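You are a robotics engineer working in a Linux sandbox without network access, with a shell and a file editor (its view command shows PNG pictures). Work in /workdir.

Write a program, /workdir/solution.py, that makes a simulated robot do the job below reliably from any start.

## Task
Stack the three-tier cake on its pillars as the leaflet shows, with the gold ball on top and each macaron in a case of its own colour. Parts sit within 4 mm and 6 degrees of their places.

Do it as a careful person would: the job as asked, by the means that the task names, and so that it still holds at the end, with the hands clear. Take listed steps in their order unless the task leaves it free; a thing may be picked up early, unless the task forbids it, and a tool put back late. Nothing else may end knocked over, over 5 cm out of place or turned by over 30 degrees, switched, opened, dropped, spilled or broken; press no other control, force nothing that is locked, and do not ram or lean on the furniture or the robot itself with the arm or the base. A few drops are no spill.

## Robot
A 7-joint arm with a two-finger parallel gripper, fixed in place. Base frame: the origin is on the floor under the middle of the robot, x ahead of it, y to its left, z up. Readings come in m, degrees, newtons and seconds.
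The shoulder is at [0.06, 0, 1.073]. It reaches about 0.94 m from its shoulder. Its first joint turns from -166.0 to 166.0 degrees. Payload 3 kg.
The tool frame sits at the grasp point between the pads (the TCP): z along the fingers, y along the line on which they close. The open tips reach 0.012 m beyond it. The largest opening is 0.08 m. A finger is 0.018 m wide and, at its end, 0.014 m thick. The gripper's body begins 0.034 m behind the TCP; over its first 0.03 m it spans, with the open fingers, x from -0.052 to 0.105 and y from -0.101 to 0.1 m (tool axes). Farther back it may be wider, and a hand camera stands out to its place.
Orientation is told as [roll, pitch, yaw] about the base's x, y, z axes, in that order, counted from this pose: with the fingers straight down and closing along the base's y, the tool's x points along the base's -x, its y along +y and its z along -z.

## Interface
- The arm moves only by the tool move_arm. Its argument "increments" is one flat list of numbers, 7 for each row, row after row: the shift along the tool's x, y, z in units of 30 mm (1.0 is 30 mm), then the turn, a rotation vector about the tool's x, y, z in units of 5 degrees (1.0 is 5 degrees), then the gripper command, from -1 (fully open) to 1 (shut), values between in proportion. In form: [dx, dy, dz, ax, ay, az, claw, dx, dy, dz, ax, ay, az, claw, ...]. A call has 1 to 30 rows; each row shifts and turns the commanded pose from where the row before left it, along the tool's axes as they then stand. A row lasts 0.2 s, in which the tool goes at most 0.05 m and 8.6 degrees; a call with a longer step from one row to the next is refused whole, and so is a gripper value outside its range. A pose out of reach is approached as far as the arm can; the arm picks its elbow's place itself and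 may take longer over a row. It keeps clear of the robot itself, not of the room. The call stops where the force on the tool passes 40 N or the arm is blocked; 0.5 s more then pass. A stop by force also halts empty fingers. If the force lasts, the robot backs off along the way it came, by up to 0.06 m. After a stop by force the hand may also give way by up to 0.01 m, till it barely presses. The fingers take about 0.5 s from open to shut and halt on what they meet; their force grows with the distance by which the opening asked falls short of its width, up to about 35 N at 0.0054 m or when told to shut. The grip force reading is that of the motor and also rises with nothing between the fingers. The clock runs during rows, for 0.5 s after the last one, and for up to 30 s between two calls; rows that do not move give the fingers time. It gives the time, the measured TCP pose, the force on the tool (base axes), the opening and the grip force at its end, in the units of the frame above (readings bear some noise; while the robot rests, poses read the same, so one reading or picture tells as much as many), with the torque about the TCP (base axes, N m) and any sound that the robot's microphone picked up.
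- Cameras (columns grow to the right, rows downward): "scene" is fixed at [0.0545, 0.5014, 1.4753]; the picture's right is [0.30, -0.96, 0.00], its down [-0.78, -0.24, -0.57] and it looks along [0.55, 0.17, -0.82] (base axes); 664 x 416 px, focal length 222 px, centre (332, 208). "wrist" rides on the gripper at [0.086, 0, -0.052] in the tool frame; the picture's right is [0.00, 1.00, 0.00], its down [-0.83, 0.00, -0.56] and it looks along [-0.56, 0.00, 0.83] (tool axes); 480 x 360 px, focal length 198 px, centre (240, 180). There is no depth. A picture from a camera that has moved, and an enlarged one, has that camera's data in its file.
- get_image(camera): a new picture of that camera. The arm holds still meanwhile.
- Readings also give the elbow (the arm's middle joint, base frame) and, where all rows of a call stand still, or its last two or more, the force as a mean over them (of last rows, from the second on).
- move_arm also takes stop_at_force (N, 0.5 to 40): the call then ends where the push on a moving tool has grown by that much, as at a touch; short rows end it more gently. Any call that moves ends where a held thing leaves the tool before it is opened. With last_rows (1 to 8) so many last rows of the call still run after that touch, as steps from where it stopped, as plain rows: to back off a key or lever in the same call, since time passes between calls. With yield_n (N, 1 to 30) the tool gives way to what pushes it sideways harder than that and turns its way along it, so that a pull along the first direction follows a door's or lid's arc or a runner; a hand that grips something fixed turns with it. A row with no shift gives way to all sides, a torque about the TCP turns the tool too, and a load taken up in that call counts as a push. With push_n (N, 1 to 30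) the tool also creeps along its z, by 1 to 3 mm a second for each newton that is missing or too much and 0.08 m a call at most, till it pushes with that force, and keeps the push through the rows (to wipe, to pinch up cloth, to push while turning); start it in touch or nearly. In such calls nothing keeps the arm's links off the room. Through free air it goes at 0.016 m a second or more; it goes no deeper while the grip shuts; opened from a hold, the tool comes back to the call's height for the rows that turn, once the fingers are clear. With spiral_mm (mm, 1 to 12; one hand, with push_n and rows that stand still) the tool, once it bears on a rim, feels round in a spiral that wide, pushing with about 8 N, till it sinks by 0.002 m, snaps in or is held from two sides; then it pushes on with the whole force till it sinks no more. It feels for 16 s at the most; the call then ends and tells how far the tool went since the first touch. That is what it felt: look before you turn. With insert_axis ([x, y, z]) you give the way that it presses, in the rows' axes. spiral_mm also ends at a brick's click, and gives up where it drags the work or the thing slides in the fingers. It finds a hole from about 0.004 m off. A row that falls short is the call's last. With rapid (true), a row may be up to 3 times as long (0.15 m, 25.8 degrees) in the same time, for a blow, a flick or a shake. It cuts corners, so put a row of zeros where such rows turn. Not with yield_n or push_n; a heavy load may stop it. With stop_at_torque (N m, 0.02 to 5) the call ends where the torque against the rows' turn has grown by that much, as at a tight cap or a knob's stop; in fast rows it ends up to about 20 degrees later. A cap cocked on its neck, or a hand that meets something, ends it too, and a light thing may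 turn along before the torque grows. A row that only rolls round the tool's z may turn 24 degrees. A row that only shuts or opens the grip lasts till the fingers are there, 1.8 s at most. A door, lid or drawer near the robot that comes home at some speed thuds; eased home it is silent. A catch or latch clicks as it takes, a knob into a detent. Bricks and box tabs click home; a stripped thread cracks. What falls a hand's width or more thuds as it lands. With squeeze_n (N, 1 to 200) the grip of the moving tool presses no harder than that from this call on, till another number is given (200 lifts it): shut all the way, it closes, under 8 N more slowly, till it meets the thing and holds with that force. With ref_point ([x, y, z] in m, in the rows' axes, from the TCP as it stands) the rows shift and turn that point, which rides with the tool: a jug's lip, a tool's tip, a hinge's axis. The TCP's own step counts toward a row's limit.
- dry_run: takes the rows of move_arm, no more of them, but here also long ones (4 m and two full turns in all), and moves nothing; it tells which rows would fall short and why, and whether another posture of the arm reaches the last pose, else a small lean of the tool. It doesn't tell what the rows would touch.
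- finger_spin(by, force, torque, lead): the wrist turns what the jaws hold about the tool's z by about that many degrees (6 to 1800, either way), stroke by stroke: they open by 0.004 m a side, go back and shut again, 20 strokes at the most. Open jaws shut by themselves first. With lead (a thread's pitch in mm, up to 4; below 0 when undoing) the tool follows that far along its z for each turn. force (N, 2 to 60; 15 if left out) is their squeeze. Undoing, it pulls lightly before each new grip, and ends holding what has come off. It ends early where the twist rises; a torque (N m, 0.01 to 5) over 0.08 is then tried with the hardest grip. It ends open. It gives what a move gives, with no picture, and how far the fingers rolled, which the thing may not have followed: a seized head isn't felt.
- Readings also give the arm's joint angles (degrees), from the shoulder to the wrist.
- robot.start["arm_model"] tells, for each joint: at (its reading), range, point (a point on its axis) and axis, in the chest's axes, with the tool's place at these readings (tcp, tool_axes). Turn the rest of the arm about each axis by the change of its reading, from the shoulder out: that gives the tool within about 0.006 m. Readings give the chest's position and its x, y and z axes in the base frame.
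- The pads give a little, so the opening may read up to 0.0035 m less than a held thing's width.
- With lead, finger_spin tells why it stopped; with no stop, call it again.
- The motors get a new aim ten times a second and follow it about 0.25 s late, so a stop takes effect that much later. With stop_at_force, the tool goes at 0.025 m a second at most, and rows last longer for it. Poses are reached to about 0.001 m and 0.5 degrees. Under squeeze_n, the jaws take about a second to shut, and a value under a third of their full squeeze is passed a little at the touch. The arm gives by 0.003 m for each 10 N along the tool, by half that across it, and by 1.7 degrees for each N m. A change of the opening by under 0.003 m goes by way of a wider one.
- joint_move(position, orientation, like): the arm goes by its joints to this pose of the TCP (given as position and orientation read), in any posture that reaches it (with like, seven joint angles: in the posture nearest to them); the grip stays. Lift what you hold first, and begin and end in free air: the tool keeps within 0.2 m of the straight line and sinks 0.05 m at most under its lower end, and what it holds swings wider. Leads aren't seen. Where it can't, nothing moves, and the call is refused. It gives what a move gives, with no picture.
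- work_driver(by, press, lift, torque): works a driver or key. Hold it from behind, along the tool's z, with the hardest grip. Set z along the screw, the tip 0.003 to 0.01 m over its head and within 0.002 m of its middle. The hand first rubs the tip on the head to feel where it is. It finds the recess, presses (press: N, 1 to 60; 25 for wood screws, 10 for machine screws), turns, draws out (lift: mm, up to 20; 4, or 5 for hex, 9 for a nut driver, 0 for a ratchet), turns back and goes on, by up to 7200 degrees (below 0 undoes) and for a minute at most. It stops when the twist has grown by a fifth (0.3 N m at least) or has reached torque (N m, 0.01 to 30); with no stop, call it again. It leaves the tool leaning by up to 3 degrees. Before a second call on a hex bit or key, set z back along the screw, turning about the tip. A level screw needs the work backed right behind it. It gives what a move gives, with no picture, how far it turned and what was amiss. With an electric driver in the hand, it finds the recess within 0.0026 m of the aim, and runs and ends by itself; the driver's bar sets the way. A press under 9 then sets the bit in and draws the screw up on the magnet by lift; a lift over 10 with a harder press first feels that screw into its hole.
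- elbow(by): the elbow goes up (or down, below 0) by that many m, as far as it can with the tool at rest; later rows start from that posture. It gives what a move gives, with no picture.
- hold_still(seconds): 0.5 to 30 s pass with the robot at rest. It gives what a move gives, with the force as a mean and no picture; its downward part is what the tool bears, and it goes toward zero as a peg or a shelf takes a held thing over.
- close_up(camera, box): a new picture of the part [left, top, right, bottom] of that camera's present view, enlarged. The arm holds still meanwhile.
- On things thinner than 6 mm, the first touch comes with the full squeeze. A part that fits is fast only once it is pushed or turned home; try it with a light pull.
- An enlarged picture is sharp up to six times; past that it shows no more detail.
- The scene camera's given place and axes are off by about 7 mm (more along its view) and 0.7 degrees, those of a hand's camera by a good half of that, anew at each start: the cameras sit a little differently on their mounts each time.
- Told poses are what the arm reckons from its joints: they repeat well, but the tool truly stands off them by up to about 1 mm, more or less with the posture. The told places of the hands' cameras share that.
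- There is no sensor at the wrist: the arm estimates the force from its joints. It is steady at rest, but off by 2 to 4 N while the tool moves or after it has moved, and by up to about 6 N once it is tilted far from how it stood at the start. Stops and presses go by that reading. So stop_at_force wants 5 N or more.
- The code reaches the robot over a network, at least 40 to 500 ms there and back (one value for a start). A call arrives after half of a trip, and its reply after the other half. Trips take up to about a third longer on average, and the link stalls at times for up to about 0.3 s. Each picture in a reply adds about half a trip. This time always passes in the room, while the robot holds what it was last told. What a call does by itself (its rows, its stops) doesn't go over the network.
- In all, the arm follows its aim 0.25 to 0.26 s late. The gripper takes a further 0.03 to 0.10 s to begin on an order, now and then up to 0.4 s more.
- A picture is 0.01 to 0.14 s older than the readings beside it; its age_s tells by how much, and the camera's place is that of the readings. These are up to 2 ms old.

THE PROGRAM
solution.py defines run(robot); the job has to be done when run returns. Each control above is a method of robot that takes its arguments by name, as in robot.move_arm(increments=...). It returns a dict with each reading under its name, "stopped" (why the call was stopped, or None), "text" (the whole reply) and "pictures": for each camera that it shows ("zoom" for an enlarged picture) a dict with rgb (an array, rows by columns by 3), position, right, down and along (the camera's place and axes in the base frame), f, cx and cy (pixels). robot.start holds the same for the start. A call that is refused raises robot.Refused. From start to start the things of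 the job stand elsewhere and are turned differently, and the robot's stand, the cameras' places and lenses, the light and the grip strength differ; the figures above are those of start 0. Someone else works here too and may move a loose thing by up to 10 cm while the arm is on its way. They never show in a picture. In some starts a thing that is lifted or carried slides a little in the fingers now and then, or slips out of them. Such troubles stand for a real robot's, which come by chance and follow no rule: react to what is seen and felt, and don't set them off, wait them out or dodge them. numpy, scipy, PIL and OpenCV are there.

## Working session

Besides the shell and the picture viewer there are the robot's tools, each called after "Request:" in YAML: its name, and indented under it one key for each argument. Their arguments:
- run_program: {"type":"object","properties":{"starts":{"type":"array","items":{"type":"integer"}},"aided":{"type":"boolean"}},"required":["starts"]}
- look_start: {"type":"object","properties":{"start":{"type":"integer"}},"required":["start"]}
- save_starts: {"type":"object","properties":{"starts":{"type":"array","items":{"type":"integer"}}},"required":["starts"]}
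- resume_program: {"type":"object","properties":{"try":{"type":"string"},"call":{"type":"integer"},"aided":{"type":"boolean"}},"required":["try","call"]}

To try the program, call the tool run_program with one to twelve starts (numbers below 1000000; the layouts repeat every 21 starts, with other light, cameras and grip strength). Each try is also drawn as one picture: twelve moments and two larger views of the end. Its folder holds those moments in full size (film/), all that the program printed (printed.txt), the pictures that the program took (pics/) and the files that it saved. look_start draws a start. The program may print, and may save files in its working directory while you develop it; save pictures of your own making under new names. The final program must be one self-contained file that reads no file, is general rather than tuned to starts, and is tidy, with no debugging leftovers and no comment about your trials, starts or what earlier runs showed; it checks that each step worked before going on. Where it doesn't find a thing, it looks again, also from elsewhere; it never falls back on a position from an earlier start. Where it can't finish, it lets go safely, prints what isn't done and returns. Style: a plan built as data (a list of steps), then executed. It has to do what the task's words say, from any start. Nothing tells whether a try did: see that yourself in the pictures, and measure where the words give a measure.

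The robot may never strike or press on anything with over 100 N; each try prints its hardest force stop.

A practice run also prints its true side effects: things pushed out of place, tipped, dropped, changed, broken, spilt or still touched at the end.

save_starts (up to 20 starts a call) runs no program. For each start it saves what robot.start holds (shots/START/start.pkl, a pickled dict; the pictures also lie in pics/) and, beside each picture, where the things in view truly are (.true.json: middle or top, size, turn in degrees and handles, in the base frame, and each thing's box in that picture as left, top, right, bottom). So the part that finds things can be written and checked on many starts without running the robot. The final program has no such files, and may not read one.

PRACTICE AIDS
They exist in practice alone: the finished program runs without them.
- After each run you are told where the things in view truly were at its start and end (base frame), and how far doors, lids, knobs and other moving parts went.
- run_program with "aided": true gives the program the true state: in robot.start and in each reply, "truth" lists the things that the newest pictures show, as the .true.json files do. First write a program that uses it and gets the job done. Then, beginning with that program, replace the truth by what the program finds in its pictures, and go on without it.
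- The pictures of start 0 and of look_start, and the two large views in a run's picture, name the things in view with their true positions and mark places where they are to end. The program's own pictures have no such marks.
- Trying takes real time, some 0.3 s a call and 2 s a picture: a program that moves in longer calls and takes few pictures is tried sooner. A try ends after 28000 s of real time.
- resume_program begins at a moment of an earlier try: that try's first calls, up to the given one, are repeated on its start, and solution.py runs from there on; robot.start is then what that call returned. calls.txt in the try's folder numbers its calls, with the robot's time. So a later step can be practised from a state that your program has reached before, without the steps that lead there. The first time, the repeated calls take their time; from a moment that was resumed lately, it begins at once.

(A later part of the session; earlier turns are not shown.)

```bash
cd /workdir; cat src/70*.py | head -330
```

```text
# -------------------------------------------------------------------------------------------- plan

@dataclass(frozen=True)
class Step:
    """Put a part on a tier: its seat is in that tier's frame, and it sinks into the seat by the depth."""
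    label: str
    shape: Shape
    base: Tier
    seat: Pose
    depth: float


def make_plan(cases):
    """The leaflet's steps in their order; the sockets far from the robot are filled first."""
    def storey(base, pillar, tier):
        pillars = [Step(f"{pillar.name} {k} into the {base.name}", pillar, base, base.socket_floors[socket], base.socket_depth)
                   for k, socket in enumerate((0, 1, 3, 2), 1)]
        height = base.height - base.socket_depth + pillar.length - tier.CUP_DEPTH
        return pillars + [Step(f"{tier.name} onto the {pillar.name}s", tier, base, Pose(height * Z), tier.CUP_DEPTH)]

    return [
        *(Step(f"{colour} macaron into case {k}", MACARONS[colour], BOTTOM, Pose(place), BOTTOM.CASE_DEPTH)
          for k, (colour, place) in enumerate(cases, 1)),
        *storey(BOTTOM, LONG, MIDDLE),
        *storey(MIDDLE, SHORT, TOP),
        Step("gold ball into the top tier", BALL, TOP, TOP.socket_floors[0], TOP.socket_depth),
    ]


# --------------------------------------------------------------------------------------------- job

class Job:
    ATTEMPTS, SEARCHES = 8, 3
    SURVEY = [(0.0, -0.05, 0.08, 36), (0.2, -0.02, 0.08, 36), (0.28, 0.0, 0.0, 18), (0.1, 0.08, 0.0, 18),
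              (-0.1, 0.08, 0.0, 18), (-0.27, 0.1, 0.0, 18), (-0.38, -0.08, 0.0, 18)]
    NUDGES = 1e-3 * np.array([(0, 0, 0), (2, 0, 0), (-2, 0, 0), (0, 2, 0), (0, -2, 0), (4, 0, 0), (-4, 0, 0)])

    def __init__(self, robot):
        self.robot, self.scene = robot, Scene(robot.start)
        self.hand = Hand(robot, self.scene)
        self.arm, self.failures = self.hand.arm, 0
        self.taken_from = self.held_in_view = None

    def seat(self, step):
        return self.scene.tier(step.base).pose @ step.seat

    # Finding things

    def cake_guesses(self):
        for picture in self.robot.start["pictures"].values():
            yield from spot_cake(View(picture, Lens(np.median(picture["rgb"].reshape(-1, 3), axis=0))), self.scene.counter)
        for direction in (0, 45, 90, -45, -90):
            yield from spot_cake(self.hand.view_from_above(SHOULDER + 0.5 * heading(direction)), self.scene.counter)

    def find_cake(self):
        """The bottom tier's rough pose, with its first socket the farthest, and an enlarged view of it from above."""
        for guess in self.cake_guesses():
            view = self.hand.view_from_above(guess)
            for centre in spot_cake(view, self.scene.counter):
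                self.hand.lens.white = counter_colour(view, centre)
                view = self.hand.close_up(Thing(BOTTOM, Pose(centre)))
                for pose in spot_sockets(BOTTOM, view, Map(centre + BOTTOM.height * Z, 0.12, 0.001), 0.25):
                    return max(BOTTOM.variants(pose), key=lambda variant: apart(variant(X), SHOULDER)), view
        raise Trouble("the bottom tier isn't in sight")

    def socket_views(self, cake):
        views = []
        for side, pitch, back, height in ((0, 30, 0.0, 0.26), (0, -12, 0.22, 0.26), (0, 0, 0.09, 0.125), (-85, 10, 0.1, 0.26),
                                          (-85, 0, 0.08, 0.125), (90, 10, 0.1, 0.26), (90, 0, 0.08, 0.125), (170, 0, 0.12, 0.2)):
            yaw = azimuth(cake.p) + side
            with suppress(NoWay):
                self.hand.travel(camera_at(cake((BOTTOM.height + height) * Z) - back * heading(yaw), hand_axes(yaw, pitch)))
                views.append(self.hand.close_up(Thing(SOCKETS, cake)))
        return views

    def survey(self):
        """Calibrates the camera and notes what stands where."""
        scene, self.hand.lens.mount = self.scene, Pose()
        cake, overhead = self.find_cake()
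        scene.built = [Thing(BOTTOM, cake)]
        scene.built[0].pose = calibrate(self.hand.lens, self.socket_views(cake), cake)
        scene.counter, scene.cases = scene.cake.p[2], read_cases(overhead, scene.cake)
        outward, height = heading(azimuth(scene.cake.p)), 0.46 - 0.03 * (self.failures % 3)
        views = [self.hand.view_from_above(scene.cake.p + left * np.cross(Z, outward) + beyond * outward, height - drop, pitch)
                 for left, beyond, drop, pitch in self.SURVEY]
        leaflet = find_leaflet(views, scene.cake)
        scene.fixtures = LEAFLET.solids(leaflet) if leaflet else []
        for view in views:
            scene.note_rack(view)
        scene.note_edges(views)
        for view in views:
            scene.note(view)

    def search(self, shape):
        """Looks over the counter, beginning under the hand, till all parts of a shape are accounted for."""
        scene, here = self.scene, flat(self.arm.pose.p) + self.scene.counter * Z
        for point in [here] + sorted(scene.districts(), key=lambda district: apart(district, here)):
            if not scene.missing(shape):
                return
            views = []
            for offset in 0.12 * heading(azimuth(point) + np.array([60, 180, 300]) + 40 * self.failures):
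                with suppress(NoWay):
                    views.append(self.hand.view_from_above(point + offset, 0.42))
                    scene.note(views[-1])
            for thing in scene.strays(shape, views, point) if scene.missing(shape) and len(views) > 1 else []:
                if scene.missing(shape):
                    scene.loose.append(thing)
                    self.examine(thing)

    def examine(self, thing):
        """Measures a part in an odd pose from two sides and gives the last view, or forgets it if it isn't there."""
        views, solids = [], self.scene.solids(thing)
        with suppress(NoWay):
            for slant in (18.0, 35.0):
                self.hand.look_at(thing, 0.16 + thing.shape.size, slant, views[-1].pose.p if views else None)
                views.append(self.hand.close_up(thing, 0.04))
            pose, support = measure_stray(thing.shape, views, thing.pose, solids, 3)
            above_counter = pose(thing.shape.skin)[:, 2].min() > self.scene.counter - 0.005
            if support > thing.shape.sure and above_counter and self.scene.admit(thing, pose, views):
                return views[-1]
        self.scene.forget(thing)
        return None

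    def remeasure(self, thing, views, least):
        """Corrects a loose part's pose, and tells whether the last view shows so much of it there."""
        solids = self.scene.solids(thing)
        pose, _ = measure_loose(thing.shape, views, thing.pose, solids, 0.0045)
        _, support = Gauge(thing.shape, views[-1:], solids).fit(pose, (1, 1, 1, 1, 1, 1), (0.0012,))
        return support > least and self.scene.admit(thing, pose, views[:1])

    def locate(self, shape):
        """A part of this shape, measured from close by, and the view of it; one that lies in the way comes first."""
        scene = self.scene
        for _ in range(10):
            self.search(shape)
            if not scene.parts(shape):
                break
            guess = min(scene.parts(shape), key=lambda thing: (
                thing in scene.racked, apart(thing.middle, scene.cake.p) > BOTTOM.BOARD, apart(thing.middle, SHOULDER)))
            try:
                self.hand.look_at(guess, 0.16 + shape.size)
            except NoWay:
                scene.forget(guess)
                continue
            scene.note(self.hand.picture())
            for thing in [thing for thing in scene.parts(shape) if apart(thing.middle, guess.middle) < 0.012]:
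                view = self.hand.close_up(thing)
                view = view if self.remeasure(thing, [view], shape.plain + 0.02 * self.failures) else self.examine(thing)
                if view:
                    return thing, view
        raise Lost(f"no {shape.name} is in sight")

    def find_feet(self, thing):
        """Turns the top tier's pose to where its feet are; only low views show them."""
        views = []
        for _ in range(3):
            self.hand.look_at(thing, 0.2, 76.0, views[-1].pose.p if views else None)
            views.append(self.hand.close_up(thing))
            thing.pose, support = measure_feet(thing.shape, views, thing.pose, self.scene.solids(thing))
            if support > 0.5 and len(views) > 1:
                return
        raise Trouble("the top tier's feet aren't clear in the pictures")

    def track(self, base):
        """The pose of a tier of the cake, seen from over it; where the whole cake has been moved, that is noted."""
        solids = self.scene.solids(base) + self.hand.load.solids
        pose, support = Gauge(base.shape, [self.hand.close_up(base)], solids).fit(base.pose, (2.5, 2.5, 0.5, 0.2, 0.2, 1.0))
        if support > 0.45:
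            return pose
        gauge = Gauge(BOTTOM, [self.hand.view_from_above(self.scene.cake.p, 0.42)])
        rough = gauge.changed(self.scene.cake, gauge.search(self.scene.cake, (span(120, 4), span(120, 4), [0], [0], [0], [0]), 0.004))
        start = gauge.search(rough, (span(6, 2), span(6, 2), [0], [0], [0], span(44, 2)), 0.0015)
        pose, support = gauge.fit(rough, (10, 10, 0, 0, 0, 40), start=start)
        if support > 0.45 and apart(pose.p, self.scene.cake.p) > 0.003:
            self.scene.carry(self.scene.built, pose)
        raise Trouble(f"the {base.shape.name} isn't clear where it was")

    # Picking up

    def grip_costs(self, grips, shape, poses, solids):
        """The cost of each grip (second axis) on a part in each pose (first axis) and at each of its turns (third axis)."""
        stages = (0, 1) if any(grips[0].lead_in) else (0,)
        hands = [variant @ grip.pose.shifted(np.multiply(grip.lead_in, stage))
                 for pose in poses for grip in grips for variant in shape.variants(pose) for stage in stages]
        costs = self.hand.rate(hands, grips[0].opening, solids).reshape(len(poses), len(grips), -1, len(stages))
        return costs.max(axis=3) + [[grip.risk] for grip in grips]

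    def pair_costs(self, grips, shape, poses, targets, solids):
        """Like grip_costs, with the cost of putting the part in the handiest of the targets added."""
        there = self.grip_costs(grips, shape, targets, solids).min(axis=(0, 2))
        return self.grip_costs(grips, shape, poses, solids) + there[:, None]

    def choose_grips(self, thing, grips, targets):
        """The grips, best first, by which a part can be taken and put in one of the targets; after failures, others get their turn."""
        costs = self.pair_costs(grips, thing.shape, [thing.pose], targets, self.scene.solids(thing)).ravel()
        grips = thing.shape.all_of(grips)
        costs += 0.5 * self.hand.detour([thing.pose @ grip.pose for grip in grips])
        costs += np.random.default_rng(self.failures).uniform(0, max(self.failures - 1, 0), len(costs))
        return [grips[k] for k in cheapest(costs, 6)]

    def reach_for(self, thing, view, grips):
        """Brings the open fingers round a part in one of the grips, looking once more on the way, and gives that grip."""
        shape, arm = thing.shape, self.arm

        def before(grip, height):
            return (thing.pose @ grip.pose.shifted(grip.lead_in)).shifted(height * thing.way_out)

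        grip = grips[self.hand.approach([thing.pose @ grip.pose for grip in grips], [before(grip, shape.hover) for grip in grips])]
        arm.set_opening(grip.opening, squeeze_n=200)
        if not self.remeasure(thing, [view, self.hand.close_up(thing)], 0.7 * shape.sure):
            raise Trouble("it is no longer where it was")
        arm.move([before(grip, shape.hover)])
        arm.feel_to(before(grip, 0.0))
        if isinstance(shape, UpperTier):
            arm.move([before(grip, 0.0)], rest=2)
            if Gauge(self.hand.seen_as(shape), [self.hand.picture()]).fit(thing.pose, (1, 1, 1, 1, 1, 1), (0.0015,))[1] < 0.4:
                raise Trouble("it is no longer where it was")
            arm.feel_to(thing.pose @ grip.pose, 0.01)
        return grip

    def grasp(self, thing, view, grips):
        arm, grip = self.arm, self.reach_for(thing, view, grips)
        in_hand = Thing(thing.shape, arm.pose.inverse @ thing.pose)
        arm.squeeze(grip.squeeze)
        if not -0.006 < arm.opening - grip.width < 0.005:
            raise Trouble("the fingers didn't close on it")
        self.scene.forget(thing)
        self.hand.held, self.hand.grip, arm.held_width, self.taken_from = in_hand, grip, arm.opening, thing.pose

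    def pick_up(self, thing, view, grips):
        """Takes a part and lifts it till it is clear of any hole."""
        self.grasp(thing, view, grips)
        lifts = np.outer(np.arange(0.045, 0.08, 0.01), thing.way_out)
        clear = clearance(thing.pose(thing.shape.skin) + lifts[:, None], self.scene.solids()) > 0.008
        start = self.arm.aim
        self.arm.move([start.shifted(0.012 * thing.way_out)], 0.03)
        self.arm.move([start.shifted(lifts[clear.argmax()])], 0.06, rest=2)
        if thing.shape is BALL:
            self.measure_held()
        self.hand.come_inland()
        self.check_held()

    def measure_held(self):
        """Corrects the pose of the part in the hand; a pillar slides along its own axis, and a stick held crosswise is half hidden."""
        held, guess, view = self.hand.held, self.hand.load.pose, self.hand.close_up(self.hand.load)
        along = np.copysign(1, guess.axis @ view.tool.axis) * guess.axis if isinstance(held.shape, Pillar) else view.tool.axis
        gauge = Gauge(self.hand.seen_as(held.shape), [view], frame=swing(view.tool.axis, along) @ view.tool.R, pivot=held.pose.inverse.p)
        pose, support = gauge.fit(guess, held.shape.play)
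        if held.shape is not BALL or angle_between(held.pose.axis, -Z) < 50:
            slid, slid_support = gauge.fit(gauge.hunt(guess, held.shape.slides), held.shape.play)
            if slid_support > support + 0.03 and angle_between(slid.axis, guess.axis) < 35:
                pose, support = slid, slid_support
        pose = pose if support > 0.45 else guess
        held.pose, self.held_in_view = self.arm.pose.inverse @ pose, view.pose.inverse @ pose

    def check_held(self):
        """Measures the held part again; the ball's thin stick is only clear against the counter, so it stays where the camera had it."""
        if self.hand.held.shape is BALL:
            self.hand.held.pose = self.arm.pose.inverse @ self.hand.picture().pose @ self.held_in_view
        else:
            self.measure_held()

    # Putting down

    def hover_over(self, targets, height):
        """Takes the held part over the handiest of some poses and their turns, and gives that pose."""
        held = self.hand.held
        targets = [variant for target in targets for variant in held.shape.variants(target)]
        hands = [target @ held.pose.inverse for target in targets]
        order = cheapest(self.hand.rate(hands, self.hand.grip.release, self.scene.solids()) + 0.3 * self.hand.detour(hands), 5)
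        return targets[order[self.hand.approach([hands[k] for k in order], [hands[k].shifted(height * Z) for k in order])]]

    def lower(self, target, depth):
        """Lowers the held part till it is in the target pose or meets something, and tells whether it is there."""
        arm, shape, goal = self.arm, self.hand.held.shape, target @ self.hand.held.pose.inverse
        if self.hand.room([goal], HAND_SKIN, self.scene.solids())[0] < 0:
            raise Trouble("the hand has no room to lower it")
        arm.move([goal.shifted(max(arm.aim.p[2] - goal.p[2], depth + 0.008) * Z)], 0.06)
        if arm.touch(goal.shifted((depth + 0.004) * Z), 7.0):
            return False
        if depth < 0.02:
            arm.touch(goal.shifted(-0.002 * Z), 7.0, 0.01)
            return arm.pose.p[2] - goal.p[2] < max(0.003, 0.3 * depth)
        arm.touch(goal.shifted((depth - 0.014) * Z), 7.0, 0.012)
        if arm.pose.p[2] - goal.p[2] > depth - 0.009:
            return False
        arm.set_opening(0.0, squeeze_n=4)
        arm.touch(goal, 7.0)
        return True

    def let_go(self):
        """Opens the fingers round the held part, draws them off, and gives the part."""
        arm, thing, grip = self.arm, self.hand.load, self.hand.grip
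        self.hand.held, arm.held_width = None, 0.0
        arm.set_opening(grip.release)
        arm.move([arm.aim.shifted(thing.pose.R @ grip.lead_in + 0.001 * Z)], 0.02)
        self.hand.rise(0.012, 0.04)
        self.hand.rise(thing.shape.hover, 0.1)
        arm.set_opening(FULL_OPENING)
        return thing

    def put_down(self, places):
        """Leaves the held part on the counter in one of the poses."""
        place = self.hover_over(places, 0.03)
        self.check_held()
        self.lower(place, 0.006)
        self.scene.loose.append(self.let_go())

    def set_aside(self):
        """Leaves the held part on a free spot of the counter, or a tier where it was taken."""
        shape = self.hand.held.shape
        rests = [spin(yaw) @ shape.resting for yaw in range(0, 360, 45)] + [Pose()] * isinstance(shape, Pillar)
        places = [Pose(spot) @ rest for spot in self.scene.free_spots(self.hand.load) for rest in rests]
        self.put_down([self.taken_from] if isinstance(shape, Tier) else places)

    # Moving parts on the counter

    def move_on_counter(self, thing, view, seat, turns, keep_off=()):
        """Puts a part down where, and turned so that, a grip that can seat it is possible."""
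        shape, solids = thing.shape, self.scene.solids(thing)
        places = [upright(spot, yaw) @ shape.resting for spot in self.scene.free_spots(thing, keep_off) for yaw in turns]
        costs = self.pair_costs(shape.grips, shape, places, [seat], solids).min(axis=(1, 2)) + np.linspace(0, 1, len(places))
        places = [places[k] @ tip for k in cheapest(costs, 8) for tip in shape.tips]
        if not places:
            raise Trouble(f"there is no room to put the {shape.name} down")
        if grips := self.choose_grips(thing, shape.spare_grips, places):
            self.pick_up(thing, view, grips)
            self.put_down(places)
        else:
```

```bash
cd /workdir; cat src/70*.py | tail -n +331
```

```text
            self.shove(thing, view)

    def shove(self, thing, view):
        """Searches for a few pushes after which the fingers can get round a part, and makes the first."""
        shape, solids, seen = thing.shape, self.scene.solids(thing), [thing.pose]
        branches = [] if thing.may_stand_in_hole else [(0.0, thing.pose, [])]
        while branches and len(seen) < 150:
            _, pose, pushes = branches.pop(0)
            if pushes and np.isfinite(self.grip_costs(shape.spare_grips, shape, [pose], solids)).any():
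                return self.push(thing, view, *pushes[0])
            part = Thing(shape, pose)
            places = [place for place in shape.shoves(pose) if self.scene.can_shove(part, place, solids)
                      and not any(np.all(np.less(place.gap(other), (0.008, 8))) for other in seen)]
            plans = self.slides(part, places, np.zeros(len(places)), solids)
            seen += [place for place, _ in plans]
            branches += [(cramp + len(pushes) + grip.risk / 2, place, pushes + [(place, grip)])
                         for (place, grip), cramp in zip(plans, self.cramps(part, [place for place, _ in plans], solids))]
            branches.sort(key=lambda branch: branch[0])
        raise Trouble("the fingers have no room round it")

    def cramps(self, thing, places, solids):
        """For a part in each place, how short of room and how strained the arm is in the best of its spare grips."""
        hand, grips, costs = self.hand, thing.shape.all_of(thing.shape.spare_grips), []
        fingers = finger_skin(grips[0].opening)
        rooms = hand.room([thing.pose @ grip.pose for grip in grips], np.vstack([fingers, HAND_SKIN]), [])
        grips = [grips[k] for k in np.flatnonzero(rooms >= min(rooms.max(), 0.0))]
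        for place in places:
            poses = [place @ grip.pose for grip in grips[::len(grips) // 200 + 1]]
            rooms = [hand.room(poses, fingers, solids, -0.01) + 0.01, hand.room(poses, HAND_SKIN, solids), hand.elbow_room(poses, solids)]
            costs.append(np.min(hand.strain(poses) + 300 * np.maximum(0.018 - np.array(rooms), 0).sum(axis=0)))
        return costs

    def slides(self, thing, places, costs, solids):
        """Pairs of a place and the best grip that slides a part there past the solids, the best first."""
        plans, totals = [], []
        for k in cheapest(costs, 60):
            stages = [thing.pose.toward(places[k], share) for share in np.linspace(0, 1, 7)]
            if grips := thing.shape.sliding_grips(thing.pose, places[k], -self.scene.front.R[:, 1]):
                hands = [thing.pose @ grip.pose.shifted(grip.lead_in) for grip in grips]
                hands += [stage @ grip.pose for stage in stages for grip in grips]
                efforts = self.hand.rate(hands, grips[0].opening, solids).reshape(-1, len(grips)).max(axis=0)
                efforts += [grip.risk for grip in grips]
                plans += [(places[k], grips[best]) for best in cheapest(efforts, 1)]
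                totals += [costs[k] + efforts[best] for best in cheapest(efforts, 1)]
        return [plans[k] for k in np.argsort(totals)]

    def slides_to_edge(self, thing, seat, solids):
        """Slides after which a tier overhangs the counter so that a grip can seat it, best with free counter behind and beside it."""
        scene, start, shape = self.scene, thing.pose, thing.shape
        spots = scene.front([(along, shape.tuck - 0.017, 0.0) for along in scene.front.inverse(start.p)[0] + span(0.27, 0.015)])
        spots = spots[(scene.side.inverse(spots)[:, 1] > shape.rim) & scene.can_slide(thing, spots, solids)]
        places = [upright(spot, start.yaw + by) for spot in spots for by in shape.twists]
        if not places:
            return []
        costs = self.pair_costs(shape.grips, shape, places, [seat], solids).min(axis=(1, 2))
        costs = (costs + [3 * apart(place.p, seat.p) + place.gap(start)[1] / 90 for place in places]).reshape(len(spots), -1)
        room = clearance(spots[:, None] + 0.1 * scene.front.R[:, 1] + 0.01 * Z, solids, 0.15) - shape.rim
        costs += 40 * (np.maximum(0.06 - room, 0) + np.maximum(0.13 - scene.side.inverse(spots)[:, 1], 0))[:, None]
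        costs[costs > np.sort(costs, axis=1)[:, :3][:, -1:]] = np.inf
        return self.slides(thing, places, costs.ravel(), solids)

    def slide_aside(self, thing, lane, margin, seat):
        """The best slide that takes a tier out of a lane, to a place from which it can later be got to the edge, or None."""
        scene, solids = self.scene, self.scene.solids(thing)
        spots = Map(thing.pose.p, 0.25, 0.015).points.reshape(-1, 3)
        room = clearance(spots[:, None] + 0.02 * Z, solids + lane, 0.2) - thing.shape.rim
        fit = (room > margin) & (scene.inland(spots) > 0.038) & scene.can_slide(thing, spots, solids)
        costs = (4 * np.linalg.norm(spots - thing.pose.p, axis=1) + 4 * np.linalg.norm(spots - seat.p, axis=1)
                 - 30 * np.minimum(room, 0.04) - 20 * np.minimum(scene.inland(spots), 0.07))
        plans = self.slides(thing, [upright(spot, thing.pose.yaw) for spot in spots[fit]], costs[fit], solids)
        for place, grip in plans[:8]:
            overshot = Thing(thing.shape, place.shifted(0.015 * heading(azimuth(place.p))))
            if self.slides_to_edge(overshot, seat, scene.solids(*scene.loose)):
                return place, grip
        return None

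    def slide(self, thing, view, place, grip):
        """Slides a tier over the counter to a place."""
        (self.push if isinstance(thing.shape, PushedTier) else self.draw)(thing, view, place, grip)

    def push(self, thing, view, place, grip):
        self.reach_for(thing, view, [grip])
        self.arm.follow([thing.pose @ grip.pose, place @ grip.pose], 0.025, stop_at_force=18.0)
        thing.pose = self.arm.pose @ grip.pose.inverse
        self.arm.move([self.arm.aim.shifted(thing.pose.R @ grip.lead_in)], 0.03)
        self.hand.rise(thing.shape.hover, 0.1)
        self.arm.set_opening(FULL_OPENING)

    def draw(self, thing, view, place, grip):
        self.grasp(thing, view, [grip])
        for stage in (thing.pose.toward(place, 0.7), place):
            hand = (stage @ self.hand.held.pose.inverse).p
            turned = turn(Z, stage.yaw - self.hand.load.pose.yaw) @ self.arm.aim.R
            self.arm.move([Pose([*hand[:2], self.arm.aim.p[2]], turned)], 0.05, rest=2)
            self.measure_held()
        self.scene.loose.append(self.let_go())

    def lanes(self, thing, seat):
        """For each of some slides to the counter's edge past the fixed things, the solids that the tier and the hand sweep."""
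        lanes = {}
        for place, grip in self.slides_to_edge(thing, seat, self.scene.solids(*self.scene.loose)):
            stages = [thing.pose.toward(place, share) for share in np.linspace(0, 1, 12)]
            hands = [Block(stage @ grip.pose, (-0.025, -0.1, -0.09), (0.025, 0.1, -0.03)) for stage in stages]
            lanes.setdefault(tuple(place.p), solids_of(Thing(thing.shape, stage) for stage in stages) + hands)
        return list(lanes.values())

    def clear_way(self, thing, view, seat):
        """Moves the loose part that is most in a tier's way to the counter's edge, or the tier to where both have more room."""
        others, lanes, keep_off = [other for other in self.scene.loose if other is not thing], self.lanes(thing, seat), []
        if others and lanes:
            other, view = self.locate(min(others, key=lambda other: clearance(other.pose(other.shape.skin), lanes[0], 1.0)).shape)
            higher_seat = seat.shifted(0.1 * Z)
            if not isinstance(other.shape, Tier):
                return self.move_on_counter(other, view, higher_seat, [other.pose.yaw], lanes[0])
            for margin, lane in itertools.product((0.022, 0.012), lanes):
                if plan := self.slide_aside(other, lane, margin, higher_seat):
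                    self.slide(other, view, *plan)
                    return self.locate(other.shape)
            thing, view = self.locate(thing.shape)
            keep_off = [Drum(other.pose, apart(thing.pose.p, other.pose.p) - thing.shape.rim + 0.04, 0.0, 0.04)]
        if plan := self.slide_aside(thing, keep_off, 0.012, seat):
            return self.slide(thing, view, *plan)
        raise Trouble("it has no free way to the counter's edge")

    # Seating

    def place(self, step):
        """Puts the held part into its seat, feeling round for it if it meets an edge."""
        base, height = self.scene.tier(step.base), step.depth + step.shape.headroom
        seat = base.pose.inverse @ self.hover_over([self.seat(step)], height)
        for nudge in self.NUDGES[:step.shape.tries] @ turn(Z, bearing(self.arm.aim.R[:, 0])).T:
            self.check_held()
            target = (self.track(base) @ seat).shifted(nudge)
            if self.lower(target, step.depth):
                self.let_go()
                return
            self.arm.move([self.arm.aim.shifted(0.005 * Z), (target @ self.hand.held.pose.inverse).shifted(height * Z)], 0.06, rest=2)
        raise Trouble("it doesn't go into its seat")

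    def sits(self, step, thing, distance, lean):
        """Whether a part is so near its seat; a seated ball's stick is hidden, and so is its lean."""
        off = np.linalg.norm(self.seat(step).inverse(thing.middle) - step.shape.middle)
        return off < distance and abs(wrap(thing.pose.lean, 180 if step.shape.reversible else 360)) < (45 if step.shape is BALL else lean)

    def inspect(self, step):
        """Looks from up to three sides whether the part sits in its seat; if so, it counts as built."""
        shape, thing = step.shape, Thing(step.shape, self.seat(step))
        self.scene.loose.append(thing)
        distance, slant, margin = (0.15, 20.0, 0.04) if shape is BALL else (0.14 + shape.size, 45.0, 0.025)
        if shape is BALL:
            self.hand.look_at(thing, distance, slant)
        views, solids = [self.hand.close_up(thing, margin)], self.scene.solids(thing)
        for _ in range(2):
            self.hand.look_at(thing, distance, slant, views[-1].pose.p)
            views.append(self.hand.close_up(thing, margin))
            thing.pose, support = Gauge(shape, views, solids).fit(self.seat(step), (3, 3, 3, 3, 3, 2))
            if shape is BALL:
                thing.pose = find_stick(views, thing.pose, solids)
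            if support > 0.8 * shape.sure and self.sits(step, thing, 0.0036, 5.0):
                self.scene.forget(thing)
                self.scene.built.append(thing)
                return
        raise Trouble("it doesn't sit right")

    def fetch(self, step):
        """Picks a part up in a grip that can seat it, unless it lies in its seat; where there is no such grip, it is moved first."""
        shape, seat = step.shape, self.seat(step)
        for _ in range(6):
            thing, view = self.locate(shape)
            if shape is TOP:
                self.find_feet(thing)
            if self.sits(step, thing, 0.0028, 3.5):
                return self.scene.forget(thing)
            if grips := self.choose_grips(thing, shape.grips, [seat]):
                return self.pick_up(thing, view, grips)
            if not isinstance(shape, Tier):
                self.move_on_counter(thing, view, seat, range(0, 360, 30))
            elif plans := self.slides_to_edge(thing, seat, self.scene.solids(thing)):
                self.slide(thing, view, *plans[0])
            else:
                self.clear_way(thing, view, seat)
        raise Trouble("there is no way to grip it")

    # Carrying out the plan

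    def do(self, step):
        if self.hand.held and (self.hand.held.shape is not step.shape or step.shape is BALL or self.failures % 2 == 0):
            self.set_aside()
        if not self.hand.held:
            self.fetch(step)
        if self.hand.held:
            self.place(step)
        self.inspect(step)

    def recover(self, trouble):
        """Gets the hand clear of whatever it was at."""
        if isinstance(trouble, Slipped):
            self.hand.held, self.arm.held_width = None, 0.0
        if self.hand.held:
            self.hand.rise(0.02)
        else:
            self.arm.set_opening(self.arm.opening + 0.007)
            if angle_between(self.arm.aim.axis, -Z) > 80:
                self.arm.move([self.arm.aim @ Pose(-0.035 * Z)], 0.03)
            self.hand.rise(0.06)
            self.arm.set_opening(FULL_OPENING)
        self.hand.settle()

    def attempt(self, label, action, *arguments):
        """Tries an action till it works, and tells whether it did."""
        troubles, self.hand.barred = [], []
        while len(troubles) < self.ATTEMPTS and sum(isinstance(trouble, Lost) for trouble in troubles) < self.SEARCHES:
            self.failures = len(troubles)
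            try:
                if troubles:
                    self.recover(troubles[-1])
                action(*arguments)
                return True
            except (Trouble, ValueError, self.robot.Refused) as trouble:
                print(f"{label}: {trouble}")
                troubles.append(trouble)
        with suppress(Trouble, self.robot.Refused):
            self.recover(troubles[-1])
        return False

    def withdraw(self):
        """Puts down whatever is still held and takes the hand away from the cake."""
        if self.hand.held:
            self.set_aside()
        self.hand.travel(*(Pose(flat(SHOULDER) + 0.3 * heading(yaw) + 1.08 * Z, hand_axes(yaw)) for yaw in (0, -30, 30)))


def run(robot):
    job = Job(robot)
    plan = make_plan(job.scene.cases) if job.attempt("survey", job.survey) else None
    while plan and job.attempt(plan[0].label, job.do, plan[0]):
        plan.pop(0)
    job.attempt("withdrawing", job.withdraw)
    if plan is None:
        print("Nothing is done: the things on the counter weren't found.")
    else:
        print("Not done: " + "; ".join(step.label for step in plan) if plan else "The cake is stacked.")
```

```bash
cd /workdir; cat src/25*.py
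```

```text
# ------------------------------------------------------------------------------------------ shapes

@dataclass(frozen=True, eq=False)
class Grip:
    """A way to hold a part across a width, with the hand's pose and the offset it comes from in the part's frame.

    The fingers come at one opening and let go at another. A risk marks a grip that is only taken where the others are awkward.
    """
    pose: Pose
    width: float
    opening: float
    release: float
    squeeze: float
    lead_in: tuple = (0.0, 0.0, 0.0)
    risk: float = 0.0

    def moved(self, by):
        return replace(self, pose=by @ self.pose, lead_in=by.R @ self.lead_in)


def pinch(height, pitch, depth=0.003):
    """The hand in a part's frame, with the pads' middle on the part's axis."""
    axes = hand_axes(0.0, pitch)
    return Pose(height * Z - depth * axes[:, 2], axes)


class Shape:
    """A kind of thing, of which the job has a count.

    Drums (radius, bottom, top, rounding) enclose it. Turns about its axis leave it the same, and so does turning it
    over where it is reversible. A part is seated in one of its grips; its spare grips only serve to move it on the
    counter, where it is let go in one of its tips and then lies as in its resting pose. In the hand it may be off by
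    its play, or have slid. Once dropped, it is sought by its colour, width and core, in any of its attitudes, till a
    sure share of its edges is seen; where a plain share shows at the first glance, one view is enough.
    """
    name, count, drums, turns, reversible = "", 1, (), range(0, 360, 15), False
    middle, size, resting, tips, grips, spare_grips = np.zeros(3), 0.0, Pose(), [Pose()], (), ()
    colour, width, core, attitudes, sure, plain = "", 0.0, np.zeros(1), (), 0.85, 0.92
    play, slides = (1, 1, 2, 1, 1.5, 1), (3, 0, 6, 0, 7, 0)
    speed, hover, headroom, tries = 0.18, 0.05, 0.022, 7
    SHOVES = (0.02, 0.04, 0.07)

    @cached_property
    def symmetries(self):
        sides = [Pose()] + [Pose(2 * self.middle, turn(Y, 180))] * self.reversible
        return [side @ spin(yaw) for side in sides for yaw in self.turns]

    def variants(self, pose):
        return [pose @ symmetry for symmetry in self.symmetries]

    def centred(self, point, attitude):
        return Pose(point, attitude) @ Pose(-self.middle)

    def lookalikes(self, pose):
        """Other poses that may be taken for this one at first sight."""
        return [self.centred(pose(self.middle), attitude) for attitude in self.attitudes]

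    def all_of(self, grips):
        return [grip.moved(symmetry) for grip in grips for symmetry in self.symmetries]

    def shoves(self, pose):
        """Poses to which a finger can push the part."""
        return [pose.shifted(shift) for length in self.SHOVES for shift in circle(length, 0.0, 12)]

    def backs(self, start, place):
        """Where a finger may meet the part to push it to a place."""
        return [start(self.middle) - self.width / 2 * unit(place.p - start.p)]

    def sliding_grips(self, start, place, outward):
        """The shut fingers behind the part, upright or leaning; for a short way also with their tips pressed on top of it."""
        way, (distance, angle), grips = unit(place(self.middle) - start(self.middle)), start.gap(place), []
        for point, side, pitch in itertools.product(self.backs(start, place), range(0, 360, 90), (0, -12, -24, 15, 30, 45, 60)):
            axes = hand_axes(bearing(way) + side, pitch)
            tips = finger_skin(0.0)[:24] @ axes.T
            centre = flat(tips.mean(axis=0))
            front = centre + ((tips - centre) @ way).max() * way + (tips[:, 2].min() + 0.005) * Z
            grips.append(Grip(Pose(point - front, axes), 0.0, 0.0, 0.0, 0, -0.004 * way))
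        if distance < 0.025 and angle < 1:
            tops = flat(start(self.middle + np.outer(0.75 * self.core[::4], Z))) + start(self.skin)[:, 2].max() * Z
            grips += [Grip(Pose(top + (FINGER_TIP - 0.002) * Z - 0.002 * way, hand_axes(yaw)), 0.0, 0.0, 0.0, 0, 0.005 * Z, 2.0)
                      for top in tops for yaw in bearing(way) + np.arange(0, 360, 15)]
        return [grip.moved(start.inverse) for grip in grips
                if clearance(grip.pose.shifted(grip.lead_in)(finger_skin(0.0)), self.solids(start)) > 0.002]

    def solids(self, pose):
        return [Drum(pose, *drum) for drum in self.drums]

    @cached_property
    def skin(self):
        return np.vstack([circle(radius - (rounding if z in (bottom, top) else 0), z, 24 if radius > 0.03 else 8)
                          for radius, bottom, top, rounding in self.drums
                          for z in np.linspace(bottom, top, 3 + int((top - bottom) / 0.02))])

    @cached_property
    def flesh(self):
        """Points well inside the first drum."""
        radius, bottom, top, _ = self.drums[0]
        inset = min(0.4 * radius, 0.006)
        return np.vstack([circle(share * (radius - inset), z, 8) for share in (0.4, 0.85)
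                          for z in np.linspace(bottom + 1.3 * inset, top - 1.3 * inset, 7)])


class Macaron(Shape):
    RADIUS, HEIGHT = 0.0207, 0.024
    SHELL = [(0.012, 0.012), (0.0165, 0.0108), (0.0202, 0.0075), (RADIUS, 0.0049), (0.0201, 0.0032)]
    BODY = revolved([(radius, 0.012 + side * z) for radius, z in SHELL for side in (-1, 1)])
    drums, middle, size, width = [(RADIUS, 0.0, HEIGHT, 0.007)], HEIGHT / 2 * Z, 0.024, 2 * RADIUS
    count, reversible, sure, headroom, play = 2, True, 0.92, 0.04, (2, 1, 2, 1.5, 3, 1.5)
    attitudes = [pointing(axis) for axis in directions(90)[:45]]

    def __init__(self, colour):
        self.name, self.colour = f"{colour} macaron", colour
        self.grips = [Grip(pinch(0.0075 + 0.0127 * np.cos(np.radians(45 - abs(pitch))), pitch), self.width, 0.058, 0.051, 12)
                      for pitch in range(-50, 51, 10)]
        self.spare_grips = self.grips + [Grip(pinch(self.HEIGHT / 2 + lift, pitch, 0.006), self.width, 0.05, 0.049, 12, risk=1.0)
                                         for pitch in range(-90, 91, 15) for lift in (0.0, 0.005)]
        self.spare_grips += [self.rolled_grip(pitch, roll).moved(spin(yaw))
                             for pitch in range(-35, 36, 5) for roll in (-12, 12) for yaw in (0, 5, 10)]
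        self.tips = [Pose(), self.centred(0.02 * Z, turn(Y, 35))]

    def rolled_grip(self, pitch, roll):
        """The hand leaning over one finger, which just clears the counter."""
        axes = hand_axes(0.0, pitch) @ turn(X, roll)
        pose = Pose(self.middle - 0.009 * axes[:, 2], axes)
        return Grip(pose.shifted((0.001 - pose(finger_skin(0.05))[:, 2].min()) * Z), self.width, 0.05, 0.049, 12, risk=3.0)

    def edges(self, view, pose):
        outline, eye = outline_edge(view, pose, self.BODY, "colour"), pose.inverse(view.pose.p) - self.middle
        radius, z = self.SHELL[-1]
        filling = circle_edge(view, pose, self.middle + np.sign(eye[2]) * z * Z, radius, "colour")
        facing = np.sum(unit(flat(filling.points)) * unit(eye + self.middle - filling.points), axis=1) > 0.45
        return [outline.where(np.abs(outline.points[:, 2] - self.middle[2]) > 0.0045),
                filling.where(facing & (view.pixel_size(pose.p) < 0.0005))]


class Pillar(Shape):
    count, reversible, sure, plain = 4, True, 0.8, 0.8
    play, slides = (0.15, 1, 2, 1, 1.5, 1), (0, 0, 14, 0, 7, 0)

    def __init__(self, name, radius, length, colour):
        self.name, self.radius, self.length, self.colour = name, radius, length, colour
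        self.drums, self.middle, self.size = [(radius, 0.0, length, 0.003)], length / 2 * Z, length / 2
        self.width, self.core = 2 * radius, np.linspace(-1, 1, 9) * (length / 2 - radius)
        self.body = revolved([(radius - 0.002, 0.0), (radius, 0.003), (radius, length - 0.003), (radius - 0.002, length)])
        self.resting = Pose(radius * Z, turn(Y, 90)) @ Pose(-self.middle)
        self.grips = [self.grip(pinch(length - 0.019 + abs(pitch) * 1e-4, pitch)) for pitch in (0, -15, 15, -25, 25, -35, -45)]
        self.grips += [self.shallow_grip(length - 0.022, pitch) for pitch in (-45, 65)]
        self.spare_grips = [self.shallow_grip(share * length, pitch) for share in (0.1, 0.25, 0.5, 0.75, 0.9)
                            for pitch in (-90, -75, -60, -45, 75, 65, 55)]

    def lookalikes(self, pose):
        return [pose @ Pose(shift * Z) for shift in span(0.04, 0.004)]

    def shoves(self, pose):
        """A lying pillar goes along its axis, rolls across it, or swings round one of its ends."""
        ways = heading(bearing(pose.axis) + np.arange(0, 360, 90))
        return [pose.shifted(length * way) for length in self.SHOVES for way in ways] + [
            pose.turned(turn(Z, angle), pose(end * Z)) for angle in (-35, -18, 18, 35) for end in (0.0, self.length)]

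    def backs(self, start, place):
        """At its end the finger may be set off from a wall beside it; to swing it, the finger goes near the end that moves."""
        way, ends = unit(place(self.middle) - start(self.middle)), np.outer([-1, 1], self.middle) + self.middle
        if abs(way @ start.axis) > 0.7:
            return [start(self.middle) - self.length / 2 * way + aside * np.cross(Z, way) for aside in span(0.01, 0.0045)]
        first, second = np.linalg.norm(place(ends) - start(ends), axis=1)
        return [start((0.5 + 0.3 * (second - first) / (second + first)) * self.length * Z) - (self.radius + 0.002) * way]

    def grip(self, pose, risk=0.0):
        return Grip(pose, 2 * self.radius, 2 * self.radius + 0.013, 2 * self.radius + 0.01, 25, risk=risk)

    def shallow_grip(self, height, pitch):
        """A grip that keeps the fingers' corners off the counter on which the pillar lies."""
        along, across, _ = np.abs(heading(pitch))
        return self.grip(pinch(height, pitch, FINGER_TIP + (0.0013 + 0.009 * along - self.radius) / across), 1.5)

    def edges(self, view, pose):
        ends = [circle_edge(view, pose, z * Z, self.radius - 0.002, "colour", 1, 32) for z, side in ((0.0, -1), (self.length, 1))
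                if side * unit(view.pose.p - pose(z * Z)) @ pose.axis > 0.4]
        return [outline_edge(view, pose, self.body, "colour", 120)] + ends


class Ball(Shape):
    RADIUS, CENTRE, STICK = 0.016, 0.056, 0.003
    name, colour, middle, size, width = "gold ball", "gold", CENTRE * Z, 0.06, 2 * RADIUS
    drums = [(RADIUS, CENTRE - RADIUS, CENTRE + RADIUS, RADIUS), (STICK, 0.0, CENTRE, 0.002)]
    STICK_BODY = revolved([(0.0015, 0.0), (STICK - 0.0001, 0.004), (STICK - 0.0001, CENTRE - RADIUS + 0.004)])
    play, slides, tries = (2, 1, 3, 3, 3, 3), (3, 0, 6, 0, 18, 0), 3
    resting = Pose(RADIUS * Z, turn(Y, 76.0)) @ Pose(-CENTRE * Z)
    attitudes = [turn(Z, yaw) @ turn(Y, tilt) for tilt in (0, 55, 76, 100, 130, 180) for yaw in range(0, 360, 10 if tilt % 180 else 360)]

    def __init__(self):
        """The hand camera can tell how the stick slants only in a grip that is nearly in line with it."""
        self.grips = [self.grip(pinch(self.CENTRE, pitch, 0.005), 2.0 * (pitch < -35)) for pitch in range(0, -41, -5)]
        self.spare_grips = []
        for yaw, pitch in itertools.product(range(0, 360, 10), (-26, -13, 0, 13, 26, 35, 44)):
            for depth, risk in ((0.005, 0.0), (0.008, 2.0)):
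                pose = self.resting.inverse @ spin(yaw) @ pinch(self.RADIUS, pitch, depth)
                if clearance(np.outer(np.linspace(0.0, 0.04, 21), Z), finger_solids(pose, 2 * self.RADIUS)) > self.STICK + 0.0005:
                    self.spare_grips.append(self.grip(pose, risk))
                    break

    def grip(self, pose, risk=0.0):
        return Grip(pose, 2 * self.RADIUS, 0.043, 0.041, 20, risk=risk)

    def edges(self, view, pose):
        eye, radius = pose.inverse(view.pose.p) - self.middle, self.RADIUS - 0.0003
        share = radius / np.linalg.norm(eye)
        rim = self.middle + radius * circle(np.sqrt(1 - share ** 2), share, 60) @ swing(Z, eye).T
        stick = outline_edge(view, pose, self.STICK_BODY, "light", 450)
        return [outline_edge(view, pose, rim, "colour", 60), stick.where((stick.points[:, 2] < 0.001) | (np.arange(450) % 9 == 0))]


class Tier(Shape):
    """A cake with gold-ringed sockets in its top."""
    turns, attitudes, sure, plain = range(0, 360, 90), [turn(Z, yaw) for yaw in range(0, 90, 5)], 0.7, 0.7

    def __init__(self, name, radius, height, socket_circle, ring, socket_depth):
        self.name, self.radius, self.height, self.ring, self.socket_depth = name, radius, height, ring, socket_depth
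        self.sockets = circle(socket_circle, height, 4 if socket_circle else 1)
        self.socket_floors = [Pose(socket - socket_depth * Z) for socket in self.sockets]
        self.middle, self.drums = height / 2 * Z, [(socket_circle + 0.02, height - 0.001, height, 0.0)]

    def socket_edges(self, view, pose):
        if unit(view.pose.p - pose(self.height * Z)) @ pose.axis < 0.3:
            return []
        return [circle_edge(view, pose, centre, radius, "warm", falls, 32)
                for centre in self.sockets for radius, falls in zip(self.ring, (-1, 1))]

    edges = socket_edges


class BottomTier(Tier):
    BOARD, BOARD_TOP = 0.148, 0.012
    CASE_CIRCLE, CASE_RADIUS, CASE_DEPTH = 0.1173, 0.025, 0.006

    def __init__(self, *measures):
        super().__init__(*measures)
        self.size = self.BOARD
        self.drums = [(self.BOARD, 0.0, self.BOARD_TOP, 0.0), (self.radius, 0.0, self.height, 0.003)]

    def edges(self, view, pose):
        board = revolved([(self.BOARD, 0.0), (self.BOARD, self.BOARD_TOP)], 180)
        return self.socket_edges(view, pose) + [outline_edge(view, pose, board, "gold", 160)]


class UpperTier(Tier):
    """A cake on a plate that has a rim of sixteen flats, and four cups for feet.

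    Only the plate is touched. It is carried with a finger under it that reaches in to a tuck from its axis, or as near
    to that as the feet allow. For that it is first slid to the counter's edge, and may be turned by one of its twists.
    """
    RIM_BOTTOM, RIM_TOP, RIM_WALL, FLAT, CUP_DEPTH = 0.016, 0.0299, 0.003, 22.5, 0.016
    speed, hover, twists = 0.12, 0.055, (0.0,)
    play, slides = (2, 1, 2, 3, 3, 1.5), (3, 1, 3, 5, 5, 1.5)

    def __init__(self, *measures, colour, rim, foot, foot_circle, tuck):
        super().__init__(*measures)
        self.colour, self.width = colour, 2 * self.radius
        self.rim, self.size, self.foot, self.feet, self.tuck = rim, rim + 0.005, foot, circle(foot_circle, 0.0, 4), tuck
        self.drums = [(foot_circle + foot, 0.0, self.RIM_BOTTOM, 0.0), (rim, self.RIM_BOTTOM, self.RIM_TOP, 0.0),
                      (self.radius, self.RIM_BOTTOM, self.height, 0.005)]
        self.cake = revolved([(self.radius, self.RIM_TOP)] + [
            (self.radius - inset, self.height - drop) for inset, drop in ((0, 0.005), (0.0015, 0.0015), (0.005, 0))], 90)
        self.grips = [self.level_grip(direction, side) for direction in range(0, 90, 15) for side in (0, 180)]

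    def level_grip(self, direction, side):
        """The hand level, one finger under the plate and one on its rim."""
        axes = turn(Z, direction - 90) @ turn(X, -90) @ hand_axes(side)
        for short in np.arange(0.0, 0.006, 0.0005):
            pose = Pose((self.tuck + short + FINGER_TIP) * heading(direction) + (self.RIM_BOTTOM + self.RIM_TOP) / 2 * Z, axes)
            if clearance(self.feet + 0.01 * Z, finger_solids(pose, self.RIM_TOP - self.RIM_BOTTOM)) > self.foot + 0.0028:
                break
        return Grip(pose, self.RIM_TOP - self.RIM_BOTTOM, 0.023, 0.022, 200, 0.03 * heading(direction), 500 * short)

    def cake_edge(self, view, pose):
        outline = outline_edge(view, pose, self.cake, "colour", 160)
        return outline.where(outline.points[:, 2] > self.RIM_TOP + 0.003)

    def edges(self, view, pose):
        wall = circle_edge(view, pose, self.RIM_BOTTOM * Z, self.rim, "colour", 1, 120)
        facing = np.sum(unit(flat(wall.points)) * unit(pose.inverse(view.pose.p) - wall.points), axis=1) > 0.25
        return self.socket_edges(view, pose) + [wall.where(facing), self.cake_edge(view, pose)] + [
            circle_edge(view, pose, self.RIM_TOP * Z, radius, "light", falls, 120)
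            for radius, falls in ((self.rim, 1), (self.rim - self.RIM_WALL, -1))]


class DrawnTier(UpperTier):
    """An upper tier that is heavy enough to stay level while it is drawn along by its rim."""
    LEAN, BITE, twists = 20.0, 0.0095, span(75, 7.5)

    @cached_property
    def spare_grips(self):
        return [self.rim_grip(side).moved(spin(direction - 90))
                for direction in np.arange(self.FLAT / 2, 360, self.FLAT) for side in (0, 180)]

    def rim_grip(self, side):
        """The hand astride the rim, leaning outward so that the inner finger clears the cake."""
        axes, slope = turn(X, -self.LEAN) @ hand_axes(side), np.radians(self.LEAN)
        width, along = (self.RIM_WALL + self.BITE * np.sin(slope)) / np.cos(slope), axes[:, 2]
        inner_edge = np.array([0.0, self.rim - self.RIM_WALL, self.RIM_TOP])
        pose = Pose(inner_edge + (width / 2 + 0.0008) * np.cross(X, along) + (self.BITE - FINGER_TIP) * along, axes)
        return Grip(pose, width, width + 0.004, width + 0.004, 14, (0.0, 0.016 * np.tan(slope) - 0.003, 0.016))

    def sliding_grips(self, start, place, outward):
        """The rim grips on the leading side; on a short way that is the side toward the counter's edge."""
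        way = place.p - start.p + 0.03 * outward
        askew = [max(angle_between(flat(end.R @ grip.pose.p), way) for end in (start, place)) for grip in self.spare_grips]
        return [replace(grip, risk=np.square(angle / 40)) for grip, angle in zip(self.spare_grips, askew) if angle < 60]


class PushedTier(UpperTier):
    """A light upper tier, which would tip in a rim grip and is pushed instead."""
    SPREAD, TOUCH_HEIGHT = 0.05, 0.0215
    STANCES = ((0, 0, 0.0), (0, -15, 0.0), (0, 8, 0.5), (180, 10, 0.5), (180, 25, 0.5), (180, 35, 0.5))

    def sliding_grips(self, start, place, outward):
        """The open fingers behind the rim, with the corners of their tips against it; a roll lifts one end of the hand."""
        way, grips = unit(flat(start.inverse(place.p))), []
        touch = self.TOUCH_HEIGHT * Z - np.sqrt(self.rim ** 2 - (self.SPREAD / 2) ** 2) * way
        for (side, pitch, risk), roll in itertools.product(self.STANCES, (0, -9, 9)):
            axes = turn(way, roll) @ hand_axes(bearing(way) + side, pitch)
            corner = axes @ [0.009 if side else -0.009, 0.0, FINGER_TIP]
            grips.append(Grip(Pose(touch - corner, axes), self.SPREAD, self.SPREAD, self.SPREAD, 0, -0.008 * way, risk + abs(roll) / 6))
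        return grips


class Feet(Shape):
    """The cups under an upper tier's plate."""

    def __init__(self, tier):
        self.tier, self.middle = tier, tier.middle
        self.foot = revolved([(tier.foot, 0.0), (tier.foot, tier.RIM_BOTTOM + 0.001)], 36)

    def solids(self, pose):
        return self.tier.solids(pose)[1:] + [Drum(pose @ Pose(foot), self.tier.foot, 0.0, 0.02) for foot in self.tier.feet]

    def edges(self, view, pose):
        return [outline_edge(view, pose, self.foot + foot, "colour", 60) for foot in self.tier.feet]


class Profile(Feet):
    """An upper tier as it is seen from the side."""

    def edges(self, view, pose):
        tier = self.tier
        plate = revolved([(tier.rim, tier.RIM_BOTTOM), (tier.rim, tier.RIM_TOP)], 90)
        return super().edges(view, pose) + [outline_edge(view, pose, plate, "colour", 160), tier.cake_edge(view, pose)]


class Rack(Shape):
    """The wooden block that holds the pillars, long ones in one row and short ones in the other."""
    LOW, HIGH, FLOOR = (-0.112, -0.046, 0.0), (0.112, 0.046, 0.031), 0.006
    COLUMNS, ROW = (-0.046, 0.0, 0.046, 0.092), 0.027
    name, middle, size = "rack", 0.03 * Z, 0.13

    def solids(self, pose):
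        return [Block(pose, self.LOW, self.HIGH)]

    def edges(self, view, pose):
        return [outline_edge(view, pose, self.solids(Pose())[0].corners, "wood", 160)]

    def stock(self):
        return [(shape, Pose([x, side * self.ROW, self.FLOOR])) for shape, side in ((LONG, -1), (SHORT, 1)) for x in self.COLUMNS]


class Leaflet(Shape):
    """A leaning sheet: x runs along its foot and y up its face."""
    WIDTH, HEIGHT = 0.42, 0.33

    def solids(self, pose):
        return [Block(pose, (-self.WIDTH / 2, 0.0, -0.12), (self.WIDTH / 2, self.HEIGHT, 0.0))]

    def edges(self, view, pose):
        sheet = np.array([(x * self.WIDTH / 2, y, 0.0) for x in (-1, 1) for y in (0.008, 0.2)])
        edge = outline_edge(view, pose, sheet, "light", 200)
        return [edge.where(np.abs(edge.points[:, 0]) > self.WIDTH / 2 - 1e-6)]


class Brink(Shape):
    """A stretch of the counter's edge: x runs along it and y inward."""

    def __init__(self, first, last):
        self.points = np.outer(np.linspace(first, last, 160), X)

    def edges(self, view, pose):
        along = unit(view.project(pose(self.points + 1e-3 * X)) - view.project(pose(self.points)))
        return [Edge(view, self.points, along[:, ::-1] * [-1, 1], "faint")]


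MACARONS = {colour: Macaron(colour) for colour in ("pink", "teal", "yellow")}
LONG, SHORT = Pillar("long pillar", 0.008, 0.110, "white"), Pillar("short pillar", 0.007, 0.092, "yellow")
BOTTOM, SOCKETS = (kind("bottom tier", 0.09, 0.072, 0.0467, (0.0094, 0.0116), 0.060) for kind in (BottomTier, Tier))
MIDDLE = DrawnTier("middle tier", 0.06, 0.068, 0.034, (0.0084, 0.0106), 0.048,
                   colour="white", rim=0.082, foot=0.0125, foot_circle=0.0467, tuck=0.0635)
TOP = PushedTier("top tier", 0.037, 0.060, 0.0, (0.0044, 0.0066), 0.040,
                 colour="blue", rim=0.058, foot=0.0115, foot_circle=0.034, tuck=0.044)
BALL, RACK, LEAFLET = Ball(), Rack(), Leaflet()


@dataclass(eq=False)
class Thing:
    shape: Shape
    pose: Pose

    @property
    def middle(self):
        return self.pose(self.shape.middle)

    @property
    def solids(self):
        return self.shape.solids(self.pose)

    @property
    def may_stand_in_hole(self):
        return self.shape in (LONG, SHORT, BALL) and self.pose.lean < 25

    @property
    def way_out(self):
        """The direction in which it is lifted."""
        return self.pose.axis if self.may_stand_in_hole else Z


def solids_of(things):
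    return [solid for thing in things for solid in thing.solids]
```

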